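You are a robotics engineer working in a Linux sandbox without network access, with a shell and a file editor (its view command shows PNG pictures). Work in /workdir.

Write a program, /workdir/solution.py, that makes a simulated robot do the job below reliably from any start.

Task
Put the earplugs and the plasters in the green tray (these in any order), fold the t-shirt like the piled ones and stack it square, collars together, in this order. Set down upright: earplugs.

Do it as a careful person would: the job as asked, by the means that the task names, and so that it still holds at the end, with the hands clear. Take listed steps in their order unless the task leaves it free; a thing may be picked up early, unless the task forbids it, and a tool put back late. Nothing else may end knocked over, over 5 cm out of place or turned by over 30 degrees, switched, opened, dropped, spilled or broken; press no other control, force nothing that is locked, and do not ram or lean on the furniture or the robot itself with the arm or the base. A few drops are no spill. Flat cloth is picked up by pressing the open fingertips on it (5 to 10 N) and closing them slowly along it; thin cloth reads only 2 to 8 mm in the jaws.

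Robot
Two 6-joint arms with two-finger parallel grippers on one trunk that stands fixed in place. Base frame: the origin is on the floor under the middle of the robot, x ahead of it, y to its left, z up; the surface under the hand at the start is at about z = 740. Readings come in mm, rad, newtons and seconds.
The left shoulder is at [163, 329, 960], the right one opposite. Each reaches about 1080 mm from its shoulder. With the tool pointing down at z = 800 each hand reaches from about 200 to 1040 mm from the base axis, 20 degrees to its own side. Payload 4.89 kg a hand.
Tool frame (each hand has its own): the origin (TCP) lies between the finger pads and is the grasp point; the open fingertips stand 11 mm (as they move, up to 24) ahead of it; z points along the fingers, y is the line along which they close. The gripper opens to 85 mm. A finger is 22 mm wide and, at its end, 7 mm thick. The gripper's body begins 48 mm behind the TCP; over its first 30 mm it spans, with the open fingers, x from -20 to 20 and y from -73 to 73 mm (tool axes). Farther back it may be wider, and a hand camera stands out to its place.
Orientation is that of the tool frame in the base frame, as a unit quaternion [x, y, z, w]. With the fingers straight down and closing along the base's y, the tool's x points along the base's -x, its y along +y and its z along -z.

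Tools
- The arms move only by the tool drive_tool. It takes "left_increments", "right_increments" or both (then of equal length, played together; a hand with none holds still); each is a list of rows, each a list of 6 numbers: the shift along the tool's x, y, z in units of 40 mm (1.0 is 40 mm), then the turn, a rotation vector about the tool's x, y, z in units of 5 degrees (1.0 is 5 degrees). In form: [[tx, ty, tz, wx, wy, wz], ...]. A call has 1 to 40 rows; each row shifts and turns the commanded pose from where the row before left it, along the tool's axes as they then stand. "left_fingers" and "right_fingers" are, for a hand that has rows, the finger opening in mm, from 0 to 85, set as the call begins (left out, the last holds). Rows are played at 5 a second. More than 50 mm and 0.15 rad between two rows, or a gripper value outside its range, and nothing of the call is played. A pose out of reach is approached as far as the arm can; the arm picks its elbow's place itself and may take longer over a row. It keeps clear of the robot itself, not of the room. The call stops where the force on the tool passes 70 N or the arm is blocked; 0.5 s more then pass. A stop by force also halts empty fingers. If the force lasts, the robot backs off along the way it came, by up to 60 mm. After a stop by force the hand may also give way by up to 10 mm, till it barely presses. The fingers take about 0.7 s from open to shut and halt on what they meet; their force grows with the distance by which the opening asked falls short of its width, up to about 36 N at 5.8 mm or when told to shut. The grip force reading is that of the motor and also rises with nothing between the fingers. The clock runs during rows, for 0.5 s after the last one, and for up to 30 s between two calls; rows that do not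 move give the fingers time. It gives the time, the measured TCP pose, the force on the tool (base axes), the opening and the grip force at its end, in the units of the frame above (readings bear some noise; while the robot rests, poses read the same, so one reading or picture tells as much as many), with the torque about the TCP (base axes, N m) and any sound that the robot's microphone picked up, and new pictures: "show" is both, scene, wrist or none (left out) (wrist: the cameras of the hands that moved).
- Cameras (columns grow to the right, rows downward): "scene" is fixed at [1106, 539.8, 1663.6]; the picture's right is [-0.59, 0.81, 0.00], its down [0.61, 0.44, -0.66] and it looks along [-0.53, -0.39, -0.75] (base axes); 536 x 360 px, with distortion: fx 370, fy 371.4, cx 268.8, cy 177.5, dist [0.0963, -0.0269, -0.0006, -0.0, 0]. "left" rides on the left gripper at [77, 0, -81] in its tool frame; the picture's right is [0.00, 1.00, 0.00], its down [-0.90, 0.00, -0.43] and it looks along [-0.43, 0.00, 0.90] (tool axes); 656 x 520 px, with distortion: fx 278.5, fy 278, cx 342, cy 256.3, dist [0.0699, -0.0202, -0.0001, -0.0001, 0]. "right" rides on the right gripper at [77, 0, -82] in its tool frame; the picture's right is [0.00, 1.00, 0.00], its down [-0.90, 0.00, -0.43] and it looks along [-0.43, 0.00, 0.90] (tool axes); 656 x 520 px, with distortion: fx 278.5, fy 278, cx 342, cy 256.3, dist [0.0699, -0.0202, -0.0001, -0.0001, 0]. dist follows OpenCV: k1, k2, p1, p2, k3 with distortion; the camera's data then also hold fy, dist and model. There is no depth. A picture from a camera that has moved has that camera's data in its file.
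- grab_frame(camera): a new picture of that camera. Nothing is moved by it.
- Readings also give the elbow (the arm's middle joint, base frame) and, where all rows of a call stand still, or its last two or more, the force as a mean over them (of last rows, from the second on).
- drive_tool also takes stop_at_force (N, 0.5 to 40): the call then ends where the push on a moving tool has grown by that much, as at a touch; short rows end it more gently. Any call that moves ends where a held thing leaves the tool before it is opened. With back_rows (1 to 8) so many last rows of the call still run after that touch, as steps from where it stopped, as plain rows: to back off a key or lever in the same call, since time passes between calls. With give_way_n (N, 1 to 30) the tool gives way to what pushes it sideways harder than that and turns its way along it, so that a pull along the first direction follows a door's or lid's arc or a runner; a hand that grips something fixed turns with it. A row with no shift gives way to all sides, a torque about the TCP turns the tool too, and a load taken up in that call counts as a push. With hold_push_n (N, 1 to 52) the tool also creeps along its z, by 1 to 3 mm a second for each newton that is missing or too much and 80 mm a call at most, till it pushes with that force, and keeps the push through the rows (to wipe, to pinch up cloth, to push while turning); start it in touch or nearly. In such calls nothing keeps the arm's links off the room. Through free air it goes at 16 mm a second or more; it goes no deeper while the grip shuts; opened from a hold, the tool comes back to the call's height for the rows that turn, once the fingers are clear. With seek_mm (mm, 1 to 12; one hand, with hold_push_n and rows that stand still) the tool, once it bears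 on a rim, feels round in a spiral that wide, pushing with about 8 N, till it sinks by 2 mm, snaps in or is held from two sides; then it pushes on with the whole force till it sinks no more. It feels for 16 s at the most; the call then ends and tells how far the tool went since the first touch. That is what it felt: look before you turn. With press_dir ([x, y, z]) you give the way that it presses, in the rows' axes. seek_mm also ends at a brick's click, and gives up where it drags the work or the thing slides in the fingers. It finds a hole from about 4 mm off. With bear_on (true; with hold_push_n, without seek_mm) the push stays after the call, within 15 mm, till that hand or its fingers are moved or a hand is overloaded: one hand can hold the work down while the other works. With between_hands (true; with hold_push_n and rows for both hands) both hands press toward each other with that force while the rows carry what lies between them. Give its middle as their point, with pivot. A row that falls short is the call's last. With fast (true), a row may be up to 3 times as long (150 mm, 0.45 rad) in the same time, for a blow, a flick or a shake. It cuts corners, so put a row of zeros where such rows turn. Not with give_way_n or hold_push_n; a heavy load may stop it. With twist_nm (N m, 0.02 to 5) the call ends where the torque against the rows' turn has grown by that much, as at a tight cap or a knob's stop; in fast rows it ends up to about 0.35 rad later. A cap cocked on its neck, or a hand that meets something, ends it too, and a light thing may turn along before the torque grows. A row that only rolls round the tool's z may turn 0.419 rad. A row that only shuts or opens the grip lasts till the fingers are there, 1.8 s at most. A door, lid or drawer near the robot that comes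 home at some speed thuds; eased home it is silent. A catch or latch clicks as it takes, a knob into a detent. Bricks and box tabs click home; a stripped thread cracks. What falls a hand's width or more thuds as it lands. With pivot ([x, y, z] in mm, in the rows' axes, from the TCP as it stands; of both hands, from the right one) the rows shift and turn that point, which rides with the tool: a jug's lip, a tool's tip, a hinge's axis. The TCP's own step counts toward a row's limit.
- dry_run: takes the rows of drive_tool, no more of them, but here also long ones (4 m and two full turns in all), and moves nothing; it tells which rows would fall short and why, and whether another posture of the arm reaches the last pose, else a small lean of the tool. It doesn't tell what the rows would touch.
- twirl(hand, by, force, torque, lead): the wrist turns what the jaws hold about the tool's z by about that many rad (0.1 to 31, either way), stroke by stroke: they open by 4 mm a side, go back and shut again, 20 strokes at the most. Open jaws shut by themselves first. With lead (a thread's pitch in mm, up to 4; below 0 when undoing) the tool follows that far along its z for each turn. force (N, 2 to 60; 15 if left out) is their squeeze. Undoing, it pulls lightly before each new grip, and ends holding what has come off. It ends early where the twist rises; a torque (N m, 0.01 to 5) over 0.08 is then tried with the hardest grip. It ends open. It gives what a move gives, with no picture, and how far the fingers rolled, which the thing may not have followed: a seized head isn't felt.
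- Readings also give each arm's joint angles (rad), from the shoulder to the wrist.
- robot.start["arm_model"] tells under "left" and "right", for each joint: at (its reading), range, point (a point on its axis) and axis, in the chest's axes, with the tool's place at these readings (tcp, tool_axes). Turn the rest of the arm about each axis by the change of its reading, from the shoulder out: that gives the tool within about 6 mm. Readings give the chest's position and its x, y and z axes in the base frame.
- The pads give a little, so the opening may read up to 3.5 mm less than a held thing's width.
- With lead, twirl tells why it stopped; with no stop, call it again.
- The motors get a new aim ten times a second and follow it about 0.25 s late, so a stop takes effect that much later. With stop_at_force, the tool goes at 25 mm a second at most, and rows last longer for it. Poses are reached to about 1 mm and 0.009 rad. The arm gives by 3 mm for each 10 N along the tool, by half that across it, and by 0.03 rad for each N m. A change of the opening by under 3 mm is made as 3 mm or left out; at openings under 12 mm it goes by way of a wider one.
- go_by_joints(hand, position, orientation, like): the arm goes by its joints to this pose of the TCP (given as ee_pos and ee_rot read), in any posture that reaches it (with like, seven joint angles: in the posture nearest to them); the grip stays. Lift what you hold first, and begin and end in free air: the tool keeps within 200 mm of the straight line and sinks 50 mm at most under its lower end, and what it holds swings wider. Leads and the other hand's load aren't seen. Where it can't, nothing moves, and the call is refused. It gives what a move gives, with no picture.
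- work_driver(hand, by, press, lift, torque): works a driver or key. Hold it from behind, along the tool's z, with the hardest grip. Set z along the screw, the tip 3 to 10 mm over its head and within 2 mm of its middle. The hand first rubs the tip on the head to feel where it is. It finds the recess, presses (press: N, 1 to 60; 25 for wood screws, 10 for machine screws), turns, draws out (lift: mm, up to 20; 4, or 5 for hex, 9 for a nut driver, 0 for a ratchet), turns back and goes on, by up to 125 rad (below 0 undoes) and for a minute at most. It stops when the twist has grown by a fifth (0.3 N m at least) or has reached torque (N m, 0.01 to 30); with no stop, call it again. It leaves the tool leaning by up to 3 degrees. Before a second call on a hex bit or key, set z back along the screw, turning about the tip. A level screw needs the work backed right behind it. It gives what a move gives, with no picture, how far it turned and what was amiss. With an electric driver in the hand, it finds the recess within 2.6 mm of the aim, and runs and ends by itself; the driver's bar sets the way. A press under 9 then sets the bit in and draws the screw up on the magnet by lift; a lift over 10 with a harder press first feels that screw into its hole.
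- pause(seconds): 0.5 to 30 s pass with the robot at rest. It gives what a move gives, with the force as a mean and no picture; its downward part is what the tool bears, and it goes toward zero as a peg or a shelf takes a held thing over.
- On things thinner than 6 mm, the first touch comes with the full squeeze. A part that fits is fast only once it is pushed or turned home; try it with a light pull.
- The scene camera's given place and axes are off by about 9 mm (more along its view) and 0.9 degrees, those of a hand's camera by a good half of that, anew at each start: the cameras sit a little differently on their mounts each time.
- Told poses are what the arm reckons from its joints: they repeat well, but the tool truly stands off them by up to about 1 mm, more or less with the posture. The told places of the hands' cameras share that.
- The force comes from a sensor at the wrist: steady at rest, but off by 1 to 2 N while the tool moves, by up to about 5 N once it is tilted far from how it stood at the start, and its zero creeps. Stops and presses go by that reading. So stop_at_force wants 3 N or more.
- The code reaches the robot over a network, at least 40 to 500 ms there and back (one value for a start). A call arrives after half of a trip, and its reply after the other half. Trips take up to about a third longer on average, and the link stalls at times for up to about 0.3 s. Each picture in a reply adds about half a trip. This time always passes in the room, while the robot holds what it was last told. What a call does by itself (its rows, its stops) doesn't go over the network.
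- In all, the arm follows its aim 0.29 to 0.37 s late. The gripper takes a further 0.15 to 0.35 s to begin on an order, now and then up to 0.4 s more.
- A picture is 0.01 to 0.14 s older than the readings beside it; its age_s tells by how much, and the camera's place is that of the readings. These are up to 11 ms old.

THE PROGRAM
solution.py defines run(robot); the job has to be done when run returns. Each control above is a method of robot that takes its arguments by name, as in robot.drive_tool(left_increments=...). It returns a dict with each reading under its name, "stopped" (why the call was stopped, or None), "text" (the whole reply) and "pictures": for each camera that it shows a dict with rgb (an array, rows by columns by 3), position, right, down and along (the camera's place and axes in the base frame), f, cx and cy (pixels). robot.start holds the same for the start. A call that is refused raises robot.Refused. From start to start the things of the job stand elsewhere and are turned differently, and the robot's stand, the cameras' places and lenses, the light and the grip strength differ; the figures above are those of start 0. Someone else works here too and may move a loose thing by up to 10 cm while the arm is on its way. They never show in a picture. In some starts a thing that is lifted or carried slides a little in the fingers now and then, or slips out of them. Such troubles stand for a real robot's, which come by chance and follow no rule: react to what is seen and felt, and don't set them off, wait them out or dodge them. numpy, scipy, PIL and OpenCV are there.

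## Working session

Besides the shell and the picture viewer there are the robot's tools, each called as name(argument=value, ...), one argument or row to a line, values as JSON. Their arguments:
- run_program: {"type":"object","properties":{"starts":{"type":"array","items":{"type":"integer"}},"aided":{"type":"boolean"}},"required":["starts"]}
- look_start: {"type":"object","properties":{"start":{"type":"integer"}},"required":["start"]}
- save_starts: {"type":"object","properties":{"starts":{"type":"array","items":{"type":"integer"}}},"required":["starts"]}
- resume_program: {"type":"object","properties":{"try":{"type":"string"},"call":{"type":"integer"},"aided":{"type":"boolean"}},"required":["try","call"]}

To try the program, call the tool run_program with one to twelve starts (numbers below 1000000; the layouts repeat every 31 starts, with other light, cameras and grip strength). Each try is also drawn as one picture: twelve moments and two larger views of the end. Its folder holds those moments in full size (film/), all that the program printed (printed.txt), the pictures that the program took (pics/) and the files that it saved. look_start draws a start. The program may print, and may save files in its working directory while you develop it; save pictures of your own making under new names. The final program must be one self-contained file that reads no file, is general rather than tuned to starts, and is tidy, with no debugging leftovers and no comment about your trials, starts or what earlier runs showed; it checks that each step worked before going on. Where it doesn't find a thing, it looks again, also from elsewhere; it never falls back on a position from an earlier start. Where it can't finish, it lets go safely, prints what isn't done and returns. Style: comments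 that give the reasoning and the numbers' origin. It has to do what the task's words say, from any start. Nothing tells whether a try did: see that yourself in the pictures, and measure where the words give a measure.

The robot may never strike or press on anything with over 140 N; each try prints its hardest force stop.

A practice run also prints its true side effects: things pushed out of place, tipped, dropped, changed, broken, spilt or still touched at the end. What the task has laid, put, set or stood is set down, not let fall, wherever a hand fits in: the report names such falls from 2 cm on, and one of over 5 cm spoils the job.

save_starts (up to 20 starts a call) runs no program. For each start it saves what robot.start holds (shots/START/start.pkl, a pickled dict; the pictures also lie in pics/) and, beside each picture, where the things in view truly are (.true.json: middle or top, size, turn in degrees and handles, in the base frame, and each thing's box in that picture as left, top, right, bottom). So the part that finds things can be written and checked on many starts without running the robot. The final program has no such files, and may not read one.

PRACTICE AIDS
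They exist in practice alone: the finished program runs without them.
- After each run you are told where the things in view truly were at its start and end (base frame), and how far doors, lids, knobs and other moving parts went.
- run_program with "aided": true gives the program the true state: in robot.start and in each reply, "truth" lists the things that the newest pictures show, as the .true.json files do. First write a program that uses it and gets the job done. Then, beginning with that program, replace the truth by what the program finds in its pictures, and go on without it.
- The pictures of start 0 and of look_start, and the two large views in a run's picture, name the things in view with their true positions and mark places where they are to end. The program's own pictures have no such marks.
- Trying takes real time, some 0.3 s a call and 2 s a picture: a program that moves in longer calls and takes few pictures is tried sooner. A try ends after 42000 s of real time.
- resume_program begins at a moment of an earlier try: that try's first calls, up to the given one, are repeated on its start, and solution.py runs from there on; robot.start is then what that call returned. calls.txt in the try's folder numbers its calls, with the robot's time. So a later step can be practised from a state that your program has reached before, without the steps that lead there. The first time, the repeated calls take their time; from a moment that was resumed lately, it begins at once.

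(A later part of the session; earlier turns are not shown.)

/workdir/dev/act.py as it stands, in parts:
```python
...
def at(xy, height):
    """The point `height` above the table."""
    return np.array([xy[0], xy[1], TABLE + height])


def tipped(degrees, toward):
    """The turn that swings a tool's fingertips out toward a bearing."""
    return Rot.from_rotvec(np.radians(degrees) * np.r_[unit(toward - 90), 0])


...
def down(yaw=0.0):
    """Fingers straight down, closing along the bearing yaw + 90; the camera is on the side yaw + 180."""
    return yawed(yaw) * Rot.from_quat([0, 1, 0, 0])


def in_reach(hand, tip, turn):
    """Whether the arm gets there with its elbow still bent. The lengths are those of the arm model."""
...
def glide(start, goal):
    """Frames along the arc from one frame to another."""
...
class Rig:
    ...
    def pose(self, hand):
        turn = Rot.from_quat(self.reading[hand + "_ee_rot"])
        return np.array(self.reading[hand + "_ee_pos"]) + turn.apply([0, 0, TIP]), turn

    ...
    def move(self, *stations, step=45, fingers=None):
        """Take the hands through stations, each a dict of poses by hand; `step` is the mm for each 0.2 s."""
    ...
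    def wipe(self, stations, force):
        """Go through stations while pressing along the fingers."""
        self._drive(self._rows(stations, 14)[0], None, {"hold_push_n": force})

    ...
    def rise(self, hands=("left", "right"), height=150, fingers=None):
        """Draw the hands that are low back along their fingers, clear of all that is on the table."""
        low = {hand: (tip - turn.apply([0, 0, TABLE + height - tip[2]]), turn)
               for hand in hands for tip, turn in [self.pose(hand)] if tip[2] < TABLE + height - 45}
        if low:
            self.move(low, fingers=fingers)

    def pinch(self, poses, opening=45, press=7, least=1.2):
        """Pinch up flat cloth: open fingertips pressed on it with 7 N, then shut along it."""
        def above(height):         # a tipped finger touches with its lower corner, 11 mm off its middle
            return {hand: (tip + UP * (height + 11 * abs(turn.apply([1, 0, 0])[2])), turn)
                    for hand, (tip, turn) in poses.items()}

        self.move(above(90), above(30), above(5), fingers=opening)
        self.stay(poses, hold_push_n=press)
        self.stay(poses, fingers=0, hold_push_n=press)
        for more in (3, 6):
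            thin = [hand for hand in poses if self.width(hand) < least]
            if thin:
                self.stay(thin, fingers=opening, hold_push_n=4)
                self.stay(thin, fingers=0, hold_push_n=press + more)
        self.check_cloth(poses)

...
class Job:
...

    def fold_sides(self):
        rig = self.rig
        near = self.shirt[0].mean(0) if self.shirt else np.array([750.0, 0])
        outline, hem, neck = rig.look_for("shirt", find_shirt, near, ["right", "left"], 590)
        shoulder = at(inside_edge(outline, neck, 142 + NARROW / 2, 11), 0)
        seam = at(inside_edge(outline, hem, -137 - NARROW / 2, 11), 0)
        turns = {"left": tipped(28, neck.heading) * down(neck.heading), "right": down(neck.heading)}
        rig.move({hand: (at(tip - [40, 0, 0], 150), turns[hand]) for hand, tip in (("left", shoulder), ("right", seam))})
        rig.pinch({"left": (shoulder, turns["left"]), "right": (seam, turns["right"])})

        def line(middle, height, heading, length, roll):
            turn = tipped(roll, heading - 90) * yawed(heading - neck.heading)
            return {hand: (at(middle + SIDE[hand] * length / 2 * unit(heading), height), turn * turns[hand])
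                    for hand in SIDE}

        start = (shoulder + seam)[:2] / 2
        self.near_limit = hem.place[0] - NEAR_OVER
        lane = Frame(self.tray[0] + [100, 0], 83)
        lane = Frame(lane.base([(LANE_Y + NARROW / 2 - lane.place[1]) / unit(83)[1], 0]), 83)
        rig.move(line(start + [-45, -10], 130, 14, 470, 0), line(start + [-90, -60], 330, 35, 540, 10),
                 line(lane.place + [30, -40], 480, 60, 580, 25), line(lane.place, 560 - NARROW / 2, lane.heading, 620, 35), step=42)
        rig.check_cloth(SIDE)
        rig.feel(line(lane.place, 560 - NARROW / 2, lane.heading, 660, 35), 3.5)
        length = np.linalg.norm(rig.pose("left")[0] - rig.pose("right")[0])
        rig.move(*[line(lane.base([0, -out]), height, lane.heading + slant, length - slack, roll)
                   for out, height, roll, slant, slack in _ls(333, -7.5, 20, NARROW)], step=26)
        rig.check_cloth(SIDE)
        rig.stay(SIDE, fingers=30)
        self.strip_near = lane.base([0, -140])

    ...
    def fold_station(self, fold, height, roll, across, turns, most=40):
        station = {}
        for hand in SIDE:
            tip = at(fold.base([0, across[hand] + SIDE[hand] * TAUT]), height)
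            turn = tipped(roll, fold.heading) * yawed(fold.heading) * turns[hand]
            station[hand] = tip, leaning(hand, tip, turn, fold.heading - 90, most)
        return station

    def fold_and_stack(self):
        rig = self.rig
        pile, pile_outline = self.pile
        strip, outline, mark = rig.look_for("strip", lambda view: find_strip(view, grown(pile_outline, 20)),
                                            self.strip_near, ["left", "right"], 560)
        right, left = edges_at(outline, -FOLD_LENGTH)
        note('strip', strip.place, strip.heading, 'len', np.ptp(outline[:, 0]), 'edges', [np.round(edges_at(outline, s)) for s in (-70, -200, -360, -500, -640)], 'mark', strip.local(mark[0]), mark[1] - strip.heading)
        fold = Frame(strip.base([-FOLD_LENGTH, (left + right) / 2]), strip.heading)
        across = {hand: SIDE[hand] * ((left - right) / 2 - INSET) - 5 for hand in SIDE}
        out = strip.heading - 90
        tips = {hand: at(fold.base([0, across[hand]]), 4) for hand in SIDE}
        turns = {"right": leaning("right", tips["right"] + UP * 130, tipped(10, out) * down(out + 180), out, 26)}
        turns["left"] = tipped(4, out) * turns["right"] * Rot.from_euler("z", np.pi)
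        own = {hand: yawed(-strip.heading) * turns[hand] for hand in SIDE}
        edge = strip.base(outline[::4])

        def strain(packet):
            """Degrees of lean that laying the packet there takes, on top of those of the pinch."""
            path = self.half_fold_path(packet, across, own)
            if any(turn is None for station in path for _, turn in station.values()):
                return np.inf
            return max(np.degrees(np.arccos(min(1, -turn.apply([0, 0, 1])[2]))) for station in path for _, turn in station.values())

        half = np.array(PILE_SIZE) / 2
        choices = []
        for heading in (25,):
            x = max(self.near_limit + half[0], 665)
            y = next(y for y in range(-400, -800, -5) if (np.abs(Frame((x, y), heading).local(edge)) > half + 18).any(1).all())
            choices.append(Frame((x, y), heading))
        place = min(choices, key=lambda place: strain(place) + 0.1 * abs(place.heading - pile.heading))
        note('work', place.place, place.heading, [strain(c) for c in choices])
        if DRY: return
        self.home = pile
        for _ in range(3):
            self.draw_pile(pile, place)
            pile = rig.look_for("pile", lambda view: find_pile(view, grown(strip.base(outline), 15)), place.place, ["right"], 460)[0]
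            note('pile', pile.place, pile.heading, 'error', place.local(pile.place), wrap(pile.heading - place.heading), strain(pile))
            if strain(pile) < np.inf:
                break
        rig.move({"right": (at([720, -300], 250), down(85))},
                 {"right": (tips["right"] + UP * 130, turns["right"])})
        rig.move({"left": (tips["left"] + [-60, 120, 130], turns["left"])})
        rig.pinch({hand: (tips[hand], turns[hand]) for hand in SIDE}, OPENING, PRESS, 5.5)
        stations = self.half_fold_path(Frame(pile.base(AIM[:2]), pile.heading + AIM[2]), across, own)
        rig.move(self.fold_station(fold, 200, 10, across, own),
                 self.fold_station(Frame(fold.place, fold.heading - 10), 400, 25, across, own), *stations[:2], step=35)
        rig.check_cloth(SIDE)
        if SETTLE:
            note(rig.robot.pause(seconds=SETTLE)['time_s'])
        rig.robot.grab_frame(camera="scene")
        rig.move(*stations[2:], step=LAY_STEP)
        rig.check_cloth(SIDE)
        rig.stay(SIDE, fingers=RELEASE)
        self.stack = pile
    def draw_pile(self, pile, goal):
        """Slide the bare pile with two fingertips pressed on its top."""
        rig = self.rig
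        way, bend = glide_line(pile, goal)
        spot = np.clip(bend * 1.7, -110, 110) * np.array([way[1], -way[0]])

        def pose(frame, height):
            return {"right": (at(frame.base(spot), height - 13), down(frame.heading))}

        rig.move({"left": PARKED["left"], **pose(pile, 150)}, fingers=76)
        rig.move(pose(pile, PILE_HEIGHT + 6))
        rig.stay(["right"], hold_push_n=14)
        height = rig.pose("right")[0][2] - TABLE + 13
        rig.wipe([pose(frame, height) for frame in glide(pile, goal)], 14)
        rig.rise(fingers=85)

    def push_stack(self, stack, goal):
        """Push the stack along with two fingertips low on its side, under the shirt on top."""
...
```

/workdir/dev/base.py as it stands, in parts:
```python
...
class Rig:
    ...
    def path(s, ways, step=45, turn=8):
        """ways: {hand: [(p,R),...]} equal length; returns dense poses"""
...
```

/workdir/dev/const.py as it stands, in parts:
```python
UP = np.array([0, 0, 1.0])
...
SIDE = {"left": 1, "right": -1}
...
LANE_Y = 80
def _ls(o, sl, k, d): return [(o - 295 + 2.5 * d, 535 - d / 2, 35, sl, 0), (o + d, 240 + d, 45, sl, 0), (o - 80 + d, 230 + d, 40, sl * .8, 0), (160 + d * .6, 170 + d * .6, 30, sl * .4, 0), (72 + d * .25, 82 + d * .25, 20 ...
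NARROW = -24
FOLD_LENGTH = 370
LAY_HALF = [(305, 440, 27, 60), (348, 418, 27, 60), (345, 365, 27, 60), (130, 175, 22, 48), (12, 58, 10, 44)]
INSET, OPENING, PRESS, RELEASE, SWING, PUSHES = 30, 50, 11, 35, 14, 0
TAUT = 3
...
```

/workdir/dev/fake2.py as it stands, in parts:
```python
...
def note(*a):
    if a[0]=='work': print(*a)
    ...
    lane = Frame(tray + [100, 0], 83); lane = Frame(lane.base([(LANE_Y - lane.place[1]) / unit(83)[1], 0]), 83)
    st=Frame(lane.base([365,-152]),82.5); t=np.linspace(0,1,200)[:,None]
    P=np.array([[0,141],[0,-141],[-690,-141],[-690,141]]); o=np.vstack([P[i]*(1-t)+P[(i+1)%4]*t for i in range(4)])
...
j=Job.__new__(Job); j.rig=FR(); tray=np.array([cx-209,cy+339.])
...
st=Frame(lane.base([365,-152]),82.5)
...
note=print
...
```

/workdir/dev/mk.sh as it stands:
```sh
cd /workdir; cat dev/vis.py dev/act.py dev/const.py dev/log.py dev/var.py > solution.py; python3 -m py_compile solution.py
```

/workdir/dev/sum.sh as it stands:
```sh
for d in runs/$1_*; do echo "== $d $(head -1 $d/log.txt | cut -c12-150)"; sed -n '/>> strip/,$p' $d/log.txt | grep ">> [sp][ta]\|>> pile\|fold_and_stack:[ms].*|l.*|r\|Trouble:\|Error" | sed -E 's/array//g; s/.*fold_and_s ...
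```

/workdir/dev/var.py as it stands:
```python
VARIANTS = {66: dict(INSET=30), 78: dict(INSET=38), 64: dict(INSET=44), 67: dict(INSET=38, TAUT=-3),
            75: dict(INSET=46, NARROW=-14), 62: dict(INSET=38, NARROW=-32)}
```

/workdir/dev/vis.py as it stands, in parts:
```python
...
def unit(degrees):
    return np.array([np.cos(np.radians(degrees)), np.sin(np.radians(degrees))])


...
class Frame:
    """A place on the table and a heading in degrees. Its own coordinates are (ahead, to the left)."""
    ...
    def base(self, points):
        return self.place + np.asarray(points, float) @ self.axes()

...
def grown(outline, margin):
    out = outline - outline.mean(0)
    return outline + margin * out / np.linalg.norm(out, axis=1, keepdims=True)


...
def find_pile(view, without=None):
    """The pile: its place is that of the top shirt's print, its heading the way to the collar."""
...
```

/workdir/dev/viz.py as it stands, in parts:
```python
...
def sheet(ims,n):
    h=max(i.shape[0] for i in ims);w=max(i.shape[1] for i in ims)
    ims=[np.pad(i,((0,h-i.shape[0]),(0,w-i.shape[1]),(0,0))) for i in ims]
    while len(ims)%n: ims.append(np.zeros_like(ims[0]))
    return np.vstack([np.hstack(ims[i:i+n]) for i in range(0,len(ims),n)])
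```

```bash
cd /workdir; python3 dev/pk2.py 015; sh dev/sum.sh 015 | cut -c1-420
```

```text
== runs/015_start63 {'INSET': 42, 'OPENING': 80}
>> strip [812.6 422.8] 82.3 len 688.8 edges [([-135.,  145.]), ([-139.,  138.]), ([-146.,  139.]), ([-141.,  140.]), ([-135.,  142.])] mark [-171.9    2.5] 90.4 >> pile [ 626.1 -490. ] 21.8 error [ 6.2 -8.4] -3.2 47.9 w80.5w80.5 w80.5w80.5 w3.7w4.8 w3.7w4.4 w3.2w4.4 <run_path>.Trouble: the left hand stopped short of [ 446. -456.  798.] 
== runs/015_start64 {'INSET': 82}
>> strip [761.2 425.6] 82.3 len 691.7 edges [([-134.,  148.]), ([-142.,  141.]), ([-145.,  138.]), ([-144.,  141.]), ([-137.,  145.])] mark [-170.8   -0.6] 89.8 >> pile [ 569.5 -477.8] 18.4 error [ 1.4 -3.5] -1.6 49.5 w70.0w70.4 w70.0w70.4 w4.0w8.4 w3.6w6.8 w3.6w6.8 <run_path>.Trouble: stopped in row 17 (left hand): the arm was blocked (arm near the other arm); the commanded pose is now the measured one 
== runs/015_start66 {'INSET': 55}
>> strip [802.1 422.7] 82.3 len 683.4 edges [([-132.,  145.]), ([-139.,  135.]), ([-138.,  135.]), ([-138.,  137.]), ([-136.,  142.])] mark [-168.4    0.9] 90.6 >> pile [ 616.8 -476.7] 17.5 error [ 1.1 -2.2] -2.5 52.8 w70.6w69.8 w70.6w69.8 w4.0w3.6 w2.5w3.6 w2.5w3.6 <run_path>.Trouble: the left hand stopped short of [ 440. -449.  798.] 
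== runs/015_start67 {'INSET': 55, 'OPENING': 85, 'PRESS': 10}
>> strip [818.3 419.2] 82.9 len 684.7 edges [([-135.,  143.]), ([-140.,  138.]), ([-141.,  139.]), ([-145.,  141.]), ([-141.,  153.])] mark [-168.4    1.9] 89.7 >> pile [ 623.6 -491.1] 20.6 error [ 2.5 -7.9] -4.4 52.9 w85.1w85.1 w85.1w85.1 w7.2w7.6 w6.5w6.8 w6.5w6.8 <run_path>.Trouble: the left hand stopped short of [ 452. -467.  798.] 
== runs/015_start68 {'INSET': 62, 'OPENING': 55}
>> strip [805.6 423.1] 82.9 len 687.7 edges [([-139.,  147.]), ([-142.,  142.]), ([-145.,  139.]), ([-145.,  142.]), ([-140.,  148.])] mark [-170.4    1.4] 89.8 >> pile [ 619.1 -483.6] 23.4 error [ 3.1 -5.4] -1.6 51.1 w54.8w55.2 w54.8w55.2 w7.5w8.5 w6.5w6.8 w6.5w6.8 <run_path>.Trouble: the left hand stopped short of [ 434. -478.  798.] 
== runs/015_start75 {'INSET': 55, 'PRESS': 5}
>> strip [877.7 423. ] 82.0 len 690.2 edges [([-138.,  146.]), ([-141.,  138.]), ([-144.,  139.]), ([-142.,  141.]), ([-139.,  141.])] mark [-172.1    3.2] 90.2 >> pile [ 673.2 -480.8] 14.6 error [ 6.2 -3.8] -10.4 74.4 w70.3w70.3 w70.3w70.3 w3.0w2.2 w3.0w1.9 w3.0w2.2 w34.8w35.1 <run_path>.Trouble: packet can't be seen 
== runs/015_start78 {'INSET': 70}
>> strip [823.4 426.2] 82.9 len 686.9 edges [([-141.,  145.]), ([-143.,  141.]), ([-147.,  143.]), ([-145.,  142.]), ([-139.,  148.])] mark [-171.2    3.2] 89.6 >> pile [ 622.4 -479.2] 25.0 error [ 4.9 -6.9] 0.0 51.2 w70.5w69.9 w70.5w69.9 w7.2w3.9 w6.9w3.6 w6.9w3.6 <run_path>.Trouble: the left hand stopped short of [ 447. -481.  798.] Traceback (most recent call last):
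  File "/workdir/dev/pk2.py", line 22, in <module>
    cv2.imwrite('v/a.png',sheet(ims,3))
                          ~~~~~^^^^^^^
  File "/workdir/dev/viz.py", line 28, in sheet
    h=max(i.shape[0] for i in ims);w=max(i.shape[1] for i in ims)
ValueError: max() iterable argument is empty
```

View /workdir/v/a.png

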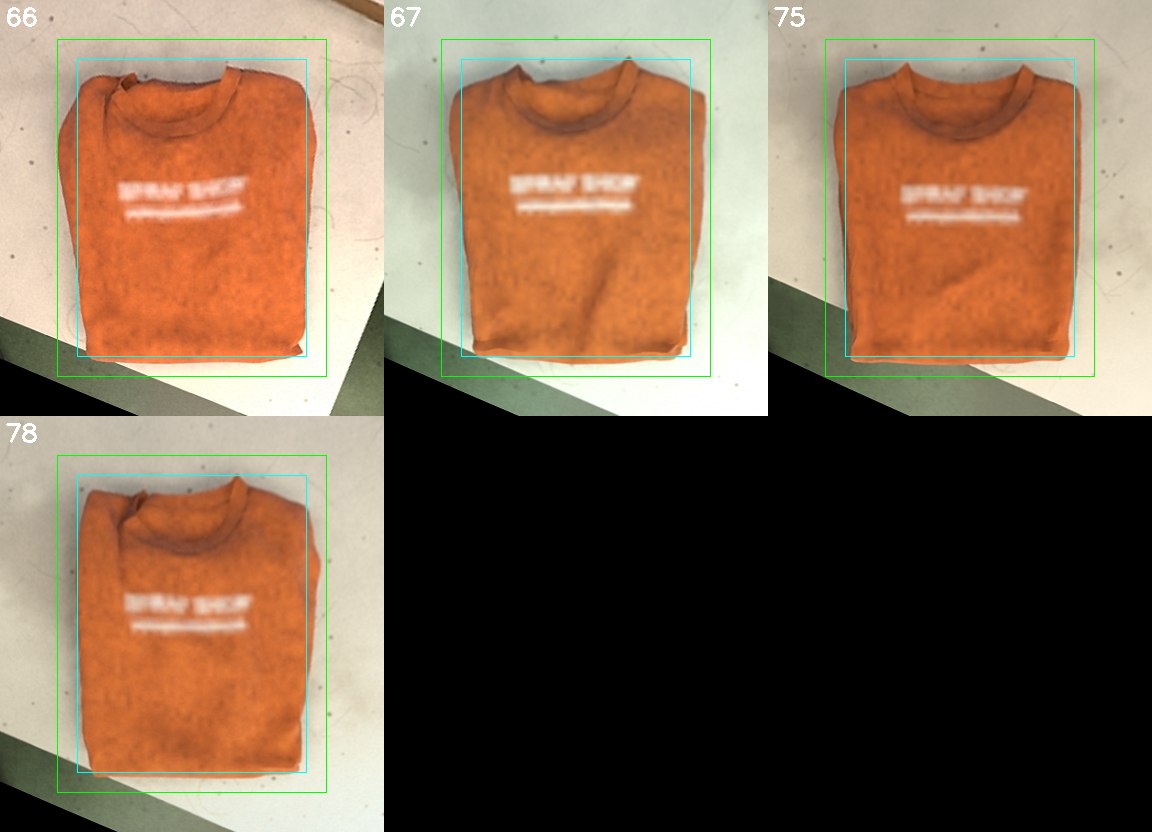

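```bash
cd /workdir; python3 - <<'E'
import sys; sys.path.insert(0,'dev')
from viz import *
ims=[]
for d in ['015_start67','015_start68']:
    f=sorted(glob.glob(f'runs/{d}/film/*.png'))[-1]
    im=cv2.imread(f); print(im.shape); ims.append(im)
    f=sorted(glob.glob(f'runs/{d}/pics/*scene.png'))[-1]
    im=cv2.imread(f)[0:200,0:270]; ims.append(cv2.resize(im,None,fx=2.2,fy=2.2,interpolation=cv2.INTER_CUBIC))
cv2.imwrite('v/b.png',sheet(ims,2))
E
```

```text
(400, 640, 3)
(400, 640, 3)
```

View /workdir/v/b.png

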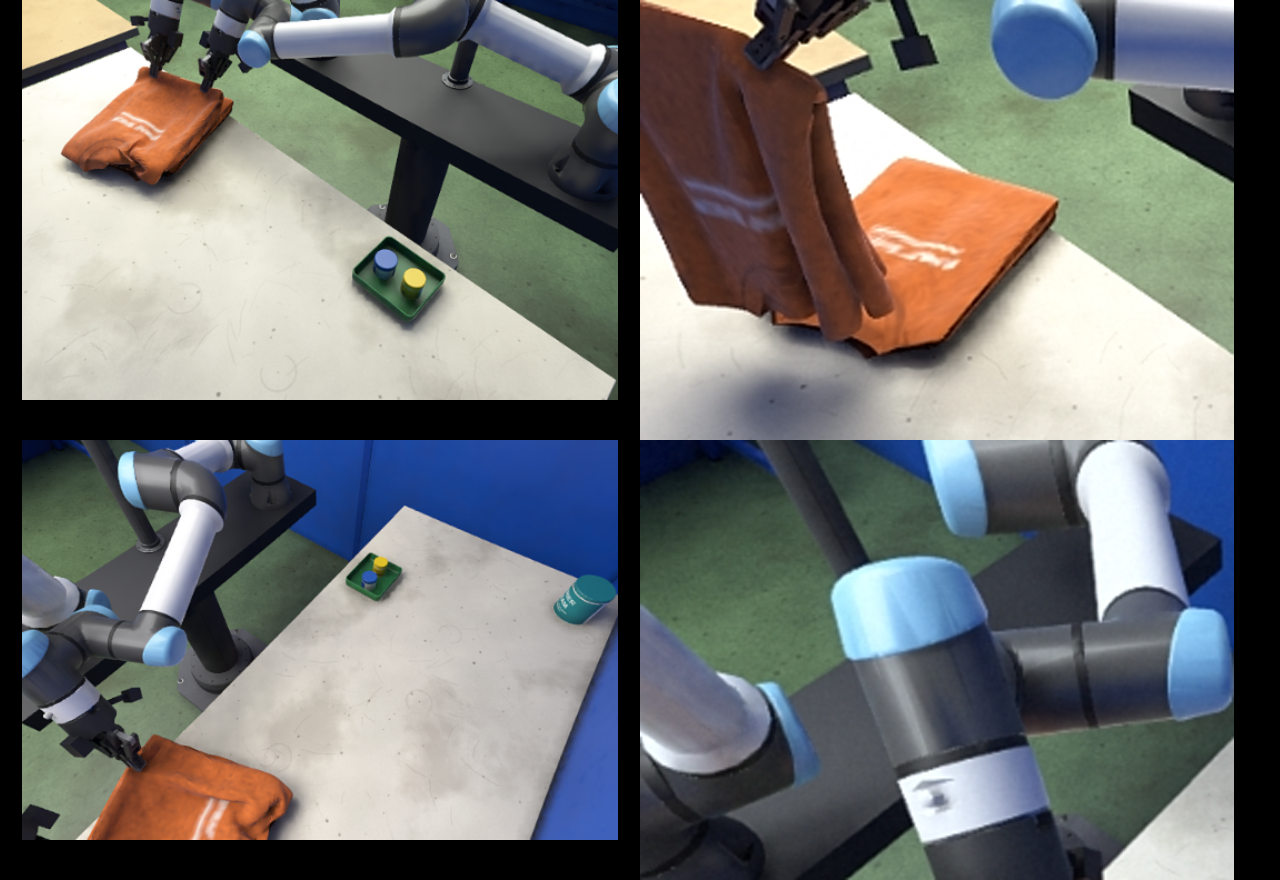

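```bash
cd /workdir; cat > dev/t5.py <<'E'
import numpy as np
exec(open('dev/vis.py').read()+open('dev/act.py').read()+open('dev/const.py').read())
def need(hand,tip,h,roll,flip):
    for lean in range(-40,85,2):
        t=tipped(roll,h)*tipped(lean,h-90)*down(h-90+flip)
        if in_reach(hand,tip,t): return lean
for h in (15,25,35):
  for y in (-430,-465,-500,-530):
    p=Frame((665,y),h); s=''
    for roll in (0,15,27,40):
        s+=f' | roll {roll}: '+' '.join(str(need('left',at(p.base([o-185,85]),z),h,roll if z>100 else min(roll,10),0)) for o,z,_,_ in LAY_HALF[1:])
    print(h,y,s)
for flip in (0,180):
    ROLLS=[]
    for tip,h,roll in ((at([746,52],4),82,0),(at([746,52],200),82,10),(at([790,-362],410),25,27),(at([477,-500],58),25,10)):
        t=tipped(roll,h)*tipped(50,h-90)*down(h-90+flip); in_reach('left',tip,t)
    print(flip,ROLLS)
E
python3 dev/t5.py
```

```text
15 -430  | roll 0: 66 56 14 2 | roll 15: 56 48 8 0 | roll 27: 48 40 6 0 | roll 40: 40 32 2 0
15 -465  | roll 0: None None 20 8 | roll 15: None 60 16 8 | roll 27: 64 52 12 8 | roll 40: 52 44 10 8
15 -500  | roll 0: None None 28 16 | roll 15: None None 24 14 | roll 27: None None 20 14 | roll 40: None None 18 14
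15 -530  | roll 0: None None 34 22 | roll 15: None None 30 22 | roll 27: None None 28 22 | roll 40: None None 26 22
25 -430  | roll 0: 48 42 14 8 | roll 15: 42 36 12 8 | roll 27: 38 32 12 8 | roll 40: 34 28 10 8
25 -465  | roll 0: 54 48 20 16 | roll 15: 50 44 20 16 | roll 27: 46 40 18 16 | roll 40: 42 36 18 16
25 -500  | roll 0: 64 56 28 22 | roll 15: 60 52 26 24 | roll 27: 56 48 26 24 | roll 40: 52 44 26 24
25 -530  | roll 0: None 70 34 30 | roll 15: None 64 34 32 | roll 27: None 60 34 32 | roll 40: 66 56 34 32
35 -430  | roll 0: 38 32 16 16 | roll 15: 36 30 18 18 | roll 27: 34 28 18 18 | roll 40: 30 26 20 18
35 -465  | roll 0: 44 38 22 24 | roll 15: 42 36 24 26 | roll 27: 40 34 26 26 | roll 40: 38 32 28 26
35 -500  | roll 0: 50 44 30 32 | roll 15: 48 44 32 36 | roll 27: 48 42 34 36 | roll 40: 46 40 38 36
35 -530  | roll 0: 56 52 38 44 | roll 15: 56 50 40 50 | roll 27: 54 48 44 50 | roll 40: 54 48 48 50
0 [('left', 9), ('left', 4), ('left', -12)]
180 [('left', -171), ('left', -176), ('left', 168)]
```

```bash
cd /workdir; python3 - <<'E'
import re
p='/workdir/dev/act.py'; s=open(p).read()
s=s.replace("""        lane = Frame(self.tray[0] + [100, 0], 83)
        lane = Frame(lane.base([(LANE_Y + NARROW / 2 - lane.place[1]) / unit(83)[1], 0]), 83)
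""","""        lane = self.choose_lane()
""")
s=s.replace("""    def fold_sides(self):
""","""    def choose_lane(self):
        past_tray = Frame(self.tray[0] + [100, 0], 83)
        for y in range(170, 70, -10):
            lane = Frame(past_tray.base([(y - past_tray.place[1]) / unit(83)[1], 0]), 83)
            if in_reach("right", at(lane.base([-14, -255]), 60), tipped(RIGHT_LEAN, -7) * down(173)):
                break
        return lane

    def fold_sides(self):
""")
s=s.replace("""tips["right"] + UP * 130, tipped(10, out) * down(out + 180), out, 26)}""","""tips["right"] + UP * 60, tipped(10, out) * down(out + 180), out, 28)}""")
s=s.replace("""turns["left"] = tipped(4, out) * turns["right"] * Rot.from_euler("z", np.pi)""","""turns["left"] = tipped(38, out) * down(out)""")
s=s.replace("for heading in (25,):","for heading in (25, 30, 35):")
s=s.replace("""        rig.move({"right": (at([720, -300], 250), down(85))},
                 {"right": (tips["right"] + UP * 130, turns["right"])})
        rig.move({"left": (tips["left"] + [-60, 120, 130], turns["left"])})""","""        rig.move({"right": (at([720, -300], 250), down(85))},
                 {"right": (tips["right"] + [-20, -20, 130], turns["right"])})
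        rig.move({"left": (tips["left"] + [-60, 120, 130], turns["left"])})""")
s=s.replace("self.move(above(90), above(30), above(5), fingers=opening)","self.move(above(60), above(30), above(5), fingers=opening)")
s=s.replace("across = {hand: SIDE[hand] * ((left - right) / 2 - INSET) - 5 for hand in SIDE}","across = {hand: SIDE[hand] * ((left - right) / 2 - INSET) - SHIFT for hand in SIDE}")
s=s.replace("""        rig.move(self.fold_station(fold, 200, 10, across, own),
                 self.fold_station(Frame(fold.place, fold.heading - 10), 400, 25, across, own), *stations[:2], step=35)""","""        note('leans', [[round(np.degrees(np.arccos(-turn.apply([0, 0, 1])[2]))) for turn in (*[st[hand][1] for st in stations], turns[hand])] for hand in SIDE])
        rig.move(self.fold_station(Frame(fold.place + [-15, -15], fold.heading), 200, 10, across, own),
                 self.fold_station(Frame(fold.place + [-15, -40], fold.heading - 10), 400, 15, across, own), *stations[:2], step=35)""")
s=s.replace("""        rig.wipe([pose(frame, height) for frame in glide(pile, goal)], 14)""","""        rig.wipe([pose(frame, height) for frame in glide(pile, goal)], 14)""")
s=s.replace("""lambda view: find_pile(view, grown(strip.base(outline), 15)), place.place, ["right"], 460)[0]""","""lambda view: find_pile(view, grown(strip.base(outline), 15)), self.drawn, ["right"], 460)[0]""")
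s=s.replace("""        rig.rise(fingers=85)

    def push_stack""","""        self.drawn = rig.pose("right")[0][:2] - Frame((0, 0), goal.heading).base(spot)
        rig.rise(fingers=85)

    def push_stack""")
s=s.replace("            if strain(pile) < np.inf:\n","            if strain(pile) < strain(place) + 6:\n")
open(p,'w').write(s)
p='/workdir/dev/const.py'; s=open(p).read()
s=s.replace("NARROW = -24","NARROW = -8\nRIGHT_LEAN = 32\nSHIFT = 5")
s=re.sub(r"LAY_HALF = .*","LAY_HALF = [(305, 440, 15, 40), (348, 418, 15, 40), (345, 365, 15, 40), (130, 175, 15, 40), (12, 58, 10, 20)]",s)
s=s.replace("= 30, 50, 11, 35, 14, 0","= 46, 50, 11, 35, 10, 0")
open(p,'w').write(s)
open('/workdir/dev/var.py','w').write('''VARIANTS = {66: dict(INSET=46), 78: dict(INSET=54), 64: dict(INSET=62), 67: dict(INSET=54, SWING=0, NARROW=0),
            75: dict(INSET=46), 71: dict(INSET=54, NARROW=0)}
''')
p='/workdir/dev/fake2.py'; s=open(p).read()
s=re.sub(r"lane = Frame\(tray.*","j.tray=(tray,90); lane=j.choose_lane()",s).replace("lane.base([365,-152])","lane.base([357,-149])").replace("141","136")
open(p,'w').write(s)
E
sh dev/mk.sh; python3 dev/fake2.py
```

```text
707 -129 [784. 506.] [862. 123.] work [ 665. -430.] 30.0 [np.float64(42.33583820234765), np.float64(40.43343753386888), np.float64(40.433437533868855)]
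707 -29 [772. 506.] [850. 123.] work [ 665. -430.] 30.0 [np.float64(42.33583820234765), np.float64(40.43343753386888), np.float64(40.433437533868855)]
707 71 [760. 506.] [838. 123.] work [ 665. -440.] 35.0 [np.float64(42.33583820234765), np.float64(42.33583820234763), np.float64(40.433437533868855)]
757 -129 [834. 506.] [912. 123.] work [ 665. -425.] 30.0 [np.float64(42.33583820234765), np.float64(40.43343753386888), np.float64(40.433437533868855)]
757 -29 [822. 506.] [900. 123.] work [ 665. -425.] 30.0 [np.float64(42.33583820234765), np.float64(40.43343753386888), np.float64(40.433437533868855)]
757 71 [810. 506.] [888. 123.] work [ 665. -425.] 30.0 [np.float64(42.33583820234765), np.float64(40.43343753386888), np.float64(40.433437533868855)]
807 -129 [878. 456.] [956.  73.] work [ 665. -470.] 35.0 [np.float64(50.00747112690002), np.float64(48.08180668647291), np.float64(46.160858881720095)]
807 -29 [869. 476.] [946.  93.] work [ 665. -455.] 35.0 [np.float64(46.160858881720095), np.float64(44.24528059470445), np.float64(42.33583820234765)]
807 71 [857. 486.] [935. 103.] work [ 665. -445.] 35.0 [np.float64(44.24528059470443), np.float64(42.33583820234763), np.float64(40.433437533868855)]
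strip [878. 456.] 82.5 len 690.0000000000001 edges [array([-136.,  136.]), array([-136.,  136.]), array([-136.,  136.]), array([-136.,  136.]), array([-136.,  136.])] mark [0. 0.] -82.5
work [ 665. -470.] 35.0 [np.float64(50.00747112690002), np.float64(48.08180668647291), np.float64(46.160858881720095)]
l [ 480.  560. 1070.] lean 0 [('left', -36)] | r [ 906. -622.  877.] lean 0 [('right', 19)] | 
r [ 906. -622.  772.] lean 0 [('right', 19)] | 
r [ 877. -551.  772.] lean 0 [('right', 25)] | 
r [ 837. -486.  772.] lean 0 [('right', 31)] | 
r [ 787. -428.  772.] lean 0 [('right', 37)] | 
r [ 728. -380.  772.] lean 0 [('right', 43)] | 
pile [ 665. -470.] 35.0 error [0. 0.] 0.0 46.160858881720095
r [ 720. -300.  990.] lean 0 [('right', 86)] | 
r [904.  57. 874.] lean 28 [('right', 150)] | 
l [686. 220. 874.] lean 38 [('left', -2)] | 
l [746. 100. 811.] lean 38 [('left', 7)] | r [924.  77. 809.] lean 28 [('right', 150)] | 
l [746. 100. 781.] lean 38 [('left', 7)] | r [924.  77. 779.] lean 28 [('right', 150)] | 
l [746. 100. 756.] lean 38 [('left', 7)] | r [924.  77. 754.] lean 28 [('right', 150)] | 
leans [[46, 44, 40, 40, 39, 38], [23, 23, 23, 23, 21, 28]]
l [728.  86. 940.] lean 39 [('left', 6)] | r [912.  62. 940.] lean 30 [('right', 148)] | 
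l [ 731.   76. 1140.] lean 40 [('left', -6)] | r [ 909.   20. 1140.] lean 35 [('right', 140)] | 
l [ 713. -329. 1180.] lean 46 [('left', -19)] | r [ 820. -481. 1180.] lean 23 [('right', 137)] | 
l [ 748. -304. 1158.] lean 44 [('left', -21)] | r [ 855. -457. 1158.] lean 23 [('right', 135)] | 
l [ 746. -306. 1105.] lean 40 [('left', -21)] | r [ 852. -459. 1105.] lean 23 [('right', 135)] | 
l [ 569. -429.  915.] lean 40 [('left', -10)] | r [ 676. -582.  915.] lean 23 [('right', 151)] | 
l [ 473. -497.  798.] lean 39 [('left', -1)] | r [ 579. -650.  798.] lean 21 [('right', 162)] | 
packet
```

run_program(
  starts=[66,78,64,67,75,71],
  aided=true,
)

```text
start 66: the program ran to its end; ended at 150 s after 67 calls; force stops 0; side effects: wj pile was pushed out of place; picture: runs/018_start66/film.png
truly, at the start (base frame, mm): earplugs middle [723.0, 398.0, 766.0], turned -102.0 degrees; green tray top [548.0, 410.0, 744.0], turned -90.0 degrees; plasters middle [672.0, -244.0, 762.0], turned -67.0 degrees; orange t-shirt middle [757.0, 71.0, 750.0], its own corners (two of the hem, then the upper outer ends) [[500.0, 256.0, 742.0], [524.0, -218.0, 750.0], [897.0, -243.0, 743.0], [821.0, 438.0, 766.0]], the middle of its top edge [985.0, 114.0, 742.0], 70% lying open; green tray middle [548.0, 410.0, 755.0], turned -90.0 degrees
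truly, at the end (base frame, mm): earplugs middle [548.0, 444.0, 770.0], turned -133.0 degrees; green tray top [548.0, 410.0, 744.0], turned -90.0 degrees; plasters middle [550.0, 378.0, 766.0], turned -68.0 degrees; orange t-shirt middle [646.0, -420.0, 792.0], its own corners (two of the hem, then the upper outer ends) [[729.0, -285.0, 792.0], [777.0, -423.0, 784.0], [724.0, -363.0, 791.0], [741.0, -382.0, 801.0]], the middle of its top edge [815.0, -344.0, 781.0], 31% lying open; folded orange t-shirt middle [663.0, -417.0, 769.0], turned -65.0 degrees; folded orange t-shirt middle [667.0, -431.0, 749.0], turned -68.0 degrees; green tray middle [548.0, 410.0, 755.0], turned -90.0 degrees

start 78: the program ran to its end; ended at 164 s after 69 calls; force stops 0; side effects: wj pile was pushed out of place; picture: runs/018_start78/film.png
truly, at the start (base frame, mm): earplugs middle [730.0, 231.0, 766.0], turned -102.0 degrees; green tray top [548.0, 210.0, 744.0], turned -90.0 degrees; plasters middle [651.0, -438.0, 762.0], turned -94.0 degrees; orange t-shirt middle [757.0, -129.0, 750.0], its own corners (two of the hem, then the upper outer ends) [[500.0, 56.0, 742.0], [524.0, -418.0, 750.0], [897.0, -443.0, 743.0], [821.0, 238.0, 766.0]], the middle of its top edge [985.0, -86.0, 742.0], 70% lying open; green tray middle [548.0, 210.0, 755.0], turned -90.0 degrees; folded orange t-shirt middle [717.0, -645.0, 769.0], turned -96.0 degrees; folded orange t-shirt middle [721.0, -659.0, 749.0], turned -98.0 degrees
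truly, at the end (base frame, mm): earplugs middle [548.0, 244.0, 770.0], turned -132.0 degrees; green tray top [548.0, 210.0, 744.0], turned -90.0 degrees; plasters middle [549.0, 176.0, 766.0], turned -94.0 degrees; orange t-shirt middle [650.0, -429.0, 792.0], its own corners (two of the hem, then the upper outer ends) [[704.0, -275.0, 794.0], [789.0, -415.0, 788.0], [725.0, -382.0, 784.0], [738.0, -365.0, 798.0]], the middle of its top edge [817.0, -351.0, 781.0], 31% lying open; folded orange t-shirt middle [667.0, -425.0, 769.0], turned -61.0 degrees; folded orange t-shirt middle [670.0, -439.0, 749.0], turned -63.0 degrees

start 64: the program ran to its end; ended at 185 s after 80 calls; force stops 0; side effects: wj pile was pushed out of place; picture: runs/018_start64/film.png
truly, at the start (base frame, mm): earplugs middle [642.0, 412.0, 766.0], turned 82.0 degrees; green tray top [498.0, 310.0, 744.0], turned -90.0 degrees; plasters middle [718.0, -364.0, 762.0], turned -105.0 degrees; orange t-shirt middle [707.0, -29.0, 750.0], its own corners (two of the hem, then the upper outer ends) [[450.0, 156.0, 742.0], [474.0, -318.0, 750.0], [847.0, -343.0, 743.0], [771.0, 338.0, 766.0]], the middle of its top edge [935.0, 14.0, 742.0], 70% lying open; green tray middle [498.0, 310.0, 755.0], turned -90.0 degrees; folded orange t-shirt middle [621.0, -567.0, 769.0], turned -93.0 degrees
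truly, at the end (base frame, mm): earplugs middle [497.0, 347.0, 770.0], turned 82.0 degrees; green tray top [498.0, 310.0, 744.0], turned -90.0 degrees; plasters middle [499.0, 274.0, 766.0], turned -90.0 degrees; orange t-shirt middle [649.0, -447.0, 791.0], its own corners (two of the hem, then the upper outer ends) [[700.0, -299.0, 787.0], [798.0, -428.0, 784.0], [716.0, -383.0, 784.0], [723.0, -333.0, 782.0]], the middle of its top edge [817.0, -369.0, 781.0], 31% lying open; folded orange t-shirt middle [663.0, -450.0, 769.0], turned -56.0 degrees; folded orange t-shirt middle [666.0, -465.0, 749.0], turned -60.0 degrees; green tray middle [498.0, 310.0, 755.0], turned -90.0 degrees

start 67: the program ran to its end; ended at 200 s after 81 calls; force stops 0; side effects: wj pile was pushed out of place; picture: runs/018_start67/film.png
truly, at the start (base frame, mm): earplugs middle [698.0, 370.0, 766.0], turned 35.0 degrees; green tray top [548.0, 260.0, 744.0], turned -90.0 degrees; plasters middle [684.0, -399.0, 762.0], turned -60.0 degrees; orange t-shirt middle [757.0, -79.0, 750.0], its own corners (two of the hem, then the upper outer ends) [[500.0, 106.0, 742.0], [524.0, -368.0, 750.0], [897.0, -393.0, 743.0], [821.0, 288.0, 766.0]], the middle of its top edge [985.0, -36.0, 742.0], 70% lying open; green tray middle [548.0, 260.0, 755.0], turned -90.0 degrees; folded orange t-shirt middle [674.0, -624.0, 769.0], turned -86.0 degrees; folded orange t-shirt middle [679.0, -627.0, 749.0], turned -88.0 degrees
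truly, at the end (base frame, mm): earplugs middle [548.0, 294.0, 770.0], turned 35.0 degrees; green tray top [548.0, 260.0, 744.0], turned -90.0 degrees; plasters middle [549.0, 225.0, 766.0], turned -59.0 degrees; orange t-shirt middle [645.0, -411.0, 790.0], its own corners (two of the hem, then the upper outer ends) [[705.0, -223.0, 772.0], [802.0, -449.0, 784.0], [748.0, -397.0, 784.0], [694.0, -369.0, 798.0]], the middle of its top edge [814.0, -336.0, 781.0], 33% lying open; folded orange t-shirt middle [665.0, -414.0, 769.0], turned -65.0 degrees; folded orange t-shirt middle [670.0, -430.0, 749.0], turned -67.0 degrees

start 75: the program ran to its end; ended at 167 s after 69 calls; force stops 0; side effects: wj pile was pushed out of place; picture: runs/018_start75/film.png
truly, at the start (base frame, mm): earplugs middle [752.0, 236.0, 766.0], turned 102.0 degrees; green tray top [598.0, 210.0, 744.0], turned -90.0 degrees; plasters middle [718.0, -451.0, 762.0], turned -99.0 degrees; orange t-shirt middle [807.0, -129.0, 750.0], its own corners (two of the hem, then the upper outer ends) [[550.0, 56.0, 742.0], [574.0, -418.0, 750.0], [947.0, -443.0, 743.0], [871.0, 238.0, 766.0]], the middle of its top edge [1035.0, -86.0, 742.0], 70% lying open; green tray middle [598.0, 210.0, 755.0], turned -90.0 degrees
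truly, at the end (base frame, mm): earplugs middle [599.0, 245.0, 770.0], turned 103.0 degrees; green tray top [598.0, 210.0, 744.0], turned -90.0 degrees; plasters middle [599.0, 175.0, 766.0], turned -100.0 degrees; orange t-shirt middle [653.0, -465.0, 792.0], its own corners (two of the hem, then the upper outer ends) [[717.0, -314.0, 792.0], [770.0, -450.0, 787.0], [726.0, -416.0, 789.0], [747.0, -417.0, 798.0]], the middle of its top edge [815.0, -372.0, 781.0], 31% lying open; folded orange t-shirt middle [670.0, -462.0, 769.0], turned -61.0 degrees; folded orange t-shirt middle [674.0, -476.0, 749.0], turned -64.0 degrees

start 71: the program ran to its end; ended at 174 s after 71 calls; force stops 0; side effects: wj pile was pushed out of place; picture: runs/018_start71/film.png
truly, at the start (base frame, mm): earplugs middle [746.0, 255.0, 766.0], turned -167.0 degrees; green tray top [598.0, 210.0, 744.0], turned -90.0 degrees; plasters middle [733.0, -465.0, 762.0], turned -51.0 degrees; orange t-shirt middle [807.0, -129.0, 750.0], its own corners (two of the hem, then the upper outer ends) [[550.0, 56.0, 742.0], [574.0, -417.0, 750.0], [947.0, -443.0, 743.0], [871.0, 239.0, 766.0]], the middle of its top edge [1035.0, -86.0, 742.0], 70% lying open; green tray middle [598.0, 210.0, 755.0], turned -90.0 degrees; folded orange t-shirt middle [790.0, -702.0, 769.0], turned -80.0 degrees; folded orange t-shirt middle [795.0, -700.0, 749.0], turned -82.0 degrees
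truly, at the end (base frame, mm): earplugs middle [599.0, 244.0, 770.0], turned -167.0 degrees; green tray top [598.0, 210.0, 744.0], turned -90.0 degrees; plasters middle [599.0, 176.0, 766.0], turned -52.0 degrees; orange t-shirt middle [653.0, -479.0, 792.0], its own corners (two of the hem, then the upper outer ends) [[724.0, -326.0, 794.0], [762.0, -450.0, 793.0], [735.0, -434.0, 790.0], [708.0, -417.0, 793.0]], the middle of its top edge [810.0, -384.0, 781.0], 31% lying open; folded orange t-shirt middle [668.0, -470.0, 769.0], turned -57.0 degrees; folded orange t-shirt middle [672.0, -483.0, 749.0], turned -60.0 degrees
```

```bash
cd /workdir; python3 dev/pk2.py 018; sh dev/sum.sh 018; grep -h leans runs/018*/log.txt
```

```text
== runs/018_start64 {'INSET': 62}
>> strip [769.5 490.7] 81.8 len 684.8 edges [([-121.,  131.]), ([-132.,  127.]), ([-133.,  131.]), ([-134.,  135.]), ([-133.,  133.])] mark [-161.8   -7.8] 86.3 >> pile [ 630.6 -566.6] 0.0 error [-100.8  -83.9] -35.0 inf >> pile [ 666.6 -445.9] 32.9 error [-2.1 -5.7] -2.1 46.2 w50.4w50.4 w50.4w50.4 w4.0w4.8 w50.0w49.6 w4.8w6.0 w3.6w5.6 w4.0w5.6 w34.8w35.6 >> packet 
== runs/018_start66 {'INSET': 46}
>> strip [807.4 503.4] 82.8 len 687.3 edges [([-130.,  139.]), ([-131.,  132.]), ([-138.,  132.]), ([-135.,  133.]), ([-131.,  139.])] mark [-169.8   -3.4] 89.0 >> pile [ 667.7 -414.5] 24.8 error [ 0.5 -5.3] -0.2 42.3 w50.4w50.0 w50.4w50.0 w6.8w6.5 w6.5w6.1 w6.5w6.1 w35.3w34.9 >> packet 
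== runs/018_start67 {'INSET': 54, 'SWING': 0, 'NARROW': 0}
>> strip [833.8 499.4] 81.6 len 690.1 edges [([-136.,  146.]), ([-142.,  144.]), ([-147.,  139.]), ([-144.,  140.]), ([-135.,  148.])] mark [-169.9    5. ] 91.5 >> pile [ 680.5 -619.9] 5.2 error [ -74.7 -196.8] -19.8 inf >> pile [ 683.1 -601.3] 5.4 error [ -64.5 -181. ] -19.6 inf >> pile [ 668.6 -413.4] 24.1 error [ 1.8 -4.6] -0.9 42.3 w50.0w50.4 w50.0w50.4 w6.8w7.2 w6.1w6.5 w6.1w6.5 w34.8w35.5 >> packet 
== runs/018_start71 {'INSET': 54, 'NARROW': 0}
>> strip [882.3 450. ] 82.0 len 692.9 edges [([-136.,  143.]), ([-140.,  137.]), ([-136.,  134.]), ([-136.,  134.]), ([-136.,  141.])] mark [-170.    -0.6] 89.8 >> pile [ 670.9 -467.6] 32.7 error [ 3.3 -5.5] -2.3 50.0 w50.4w50.4 w50.4w50.4 w5.6w5.2 w4.0w6.4 w4.0w6.4 w35.2w35.2 >> packet 
== runs/018_start75 {'INSET': 46}
>> strip [876.  453.7] 82.4 len 688.7 edges [([-127.,  140.]), ([-132.,  132.]), ([-135.,  129.]), ([-131.,  128.]), ([-125.,  132.])] mark [-170.5   -2.8] 89.8 >> pile [ 673.2 -459.6] 28.8 error [ 3.  -7.1] -1.2 50.0 w50.3w50.3 w50.3w50.3 w7.8w6.7 w6.7w6.3 w6.7w6.3 w34.8w35.5 >> packet 
== runs/018_start78 {'INSET': 54}
>> strip [828.3 501.4] 83.2 len 686.4 edges [([-130.,  138.]), ([-132.,  130.]), ([-137.,  134.]), ([-136.,  137.]), ([-132.,  134.])] mark [-170.3   -4.1] 88.4 >> pile [ 668.3 -421.5] 29.7 error [ 2.1 -2.9] -0.3 42.3 w50.4w50.1 w50.4w50.4 w3.9w8.1 w4.8w6.9 w4.8w6.9 w34.8w34.8 >> packet 
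>> leans [[46, 46, 40, 40, 39, 38], [15, 15, 15, 15, 10, 10]]
>> leans [[42, 42, 40, 40, 39, 38], [17, 17, 17, 17, 13, 18]]
>> leans [[42, 42, 40, 40, 39, 38], [26, 26, 26, 26, 24, 22]]
>> leans [[50, 48, 42, 40, 39, 38], [20, 20, 20, 20, 17, 24]]
>> leans [[48, 50, 44, 40, 39, 38], [22, 22, 22, 22, 19, 26]]
>> leans [[42, 42, 40, 40, 39, 38], [19, 19, 19, 19, 16, 22]]
```

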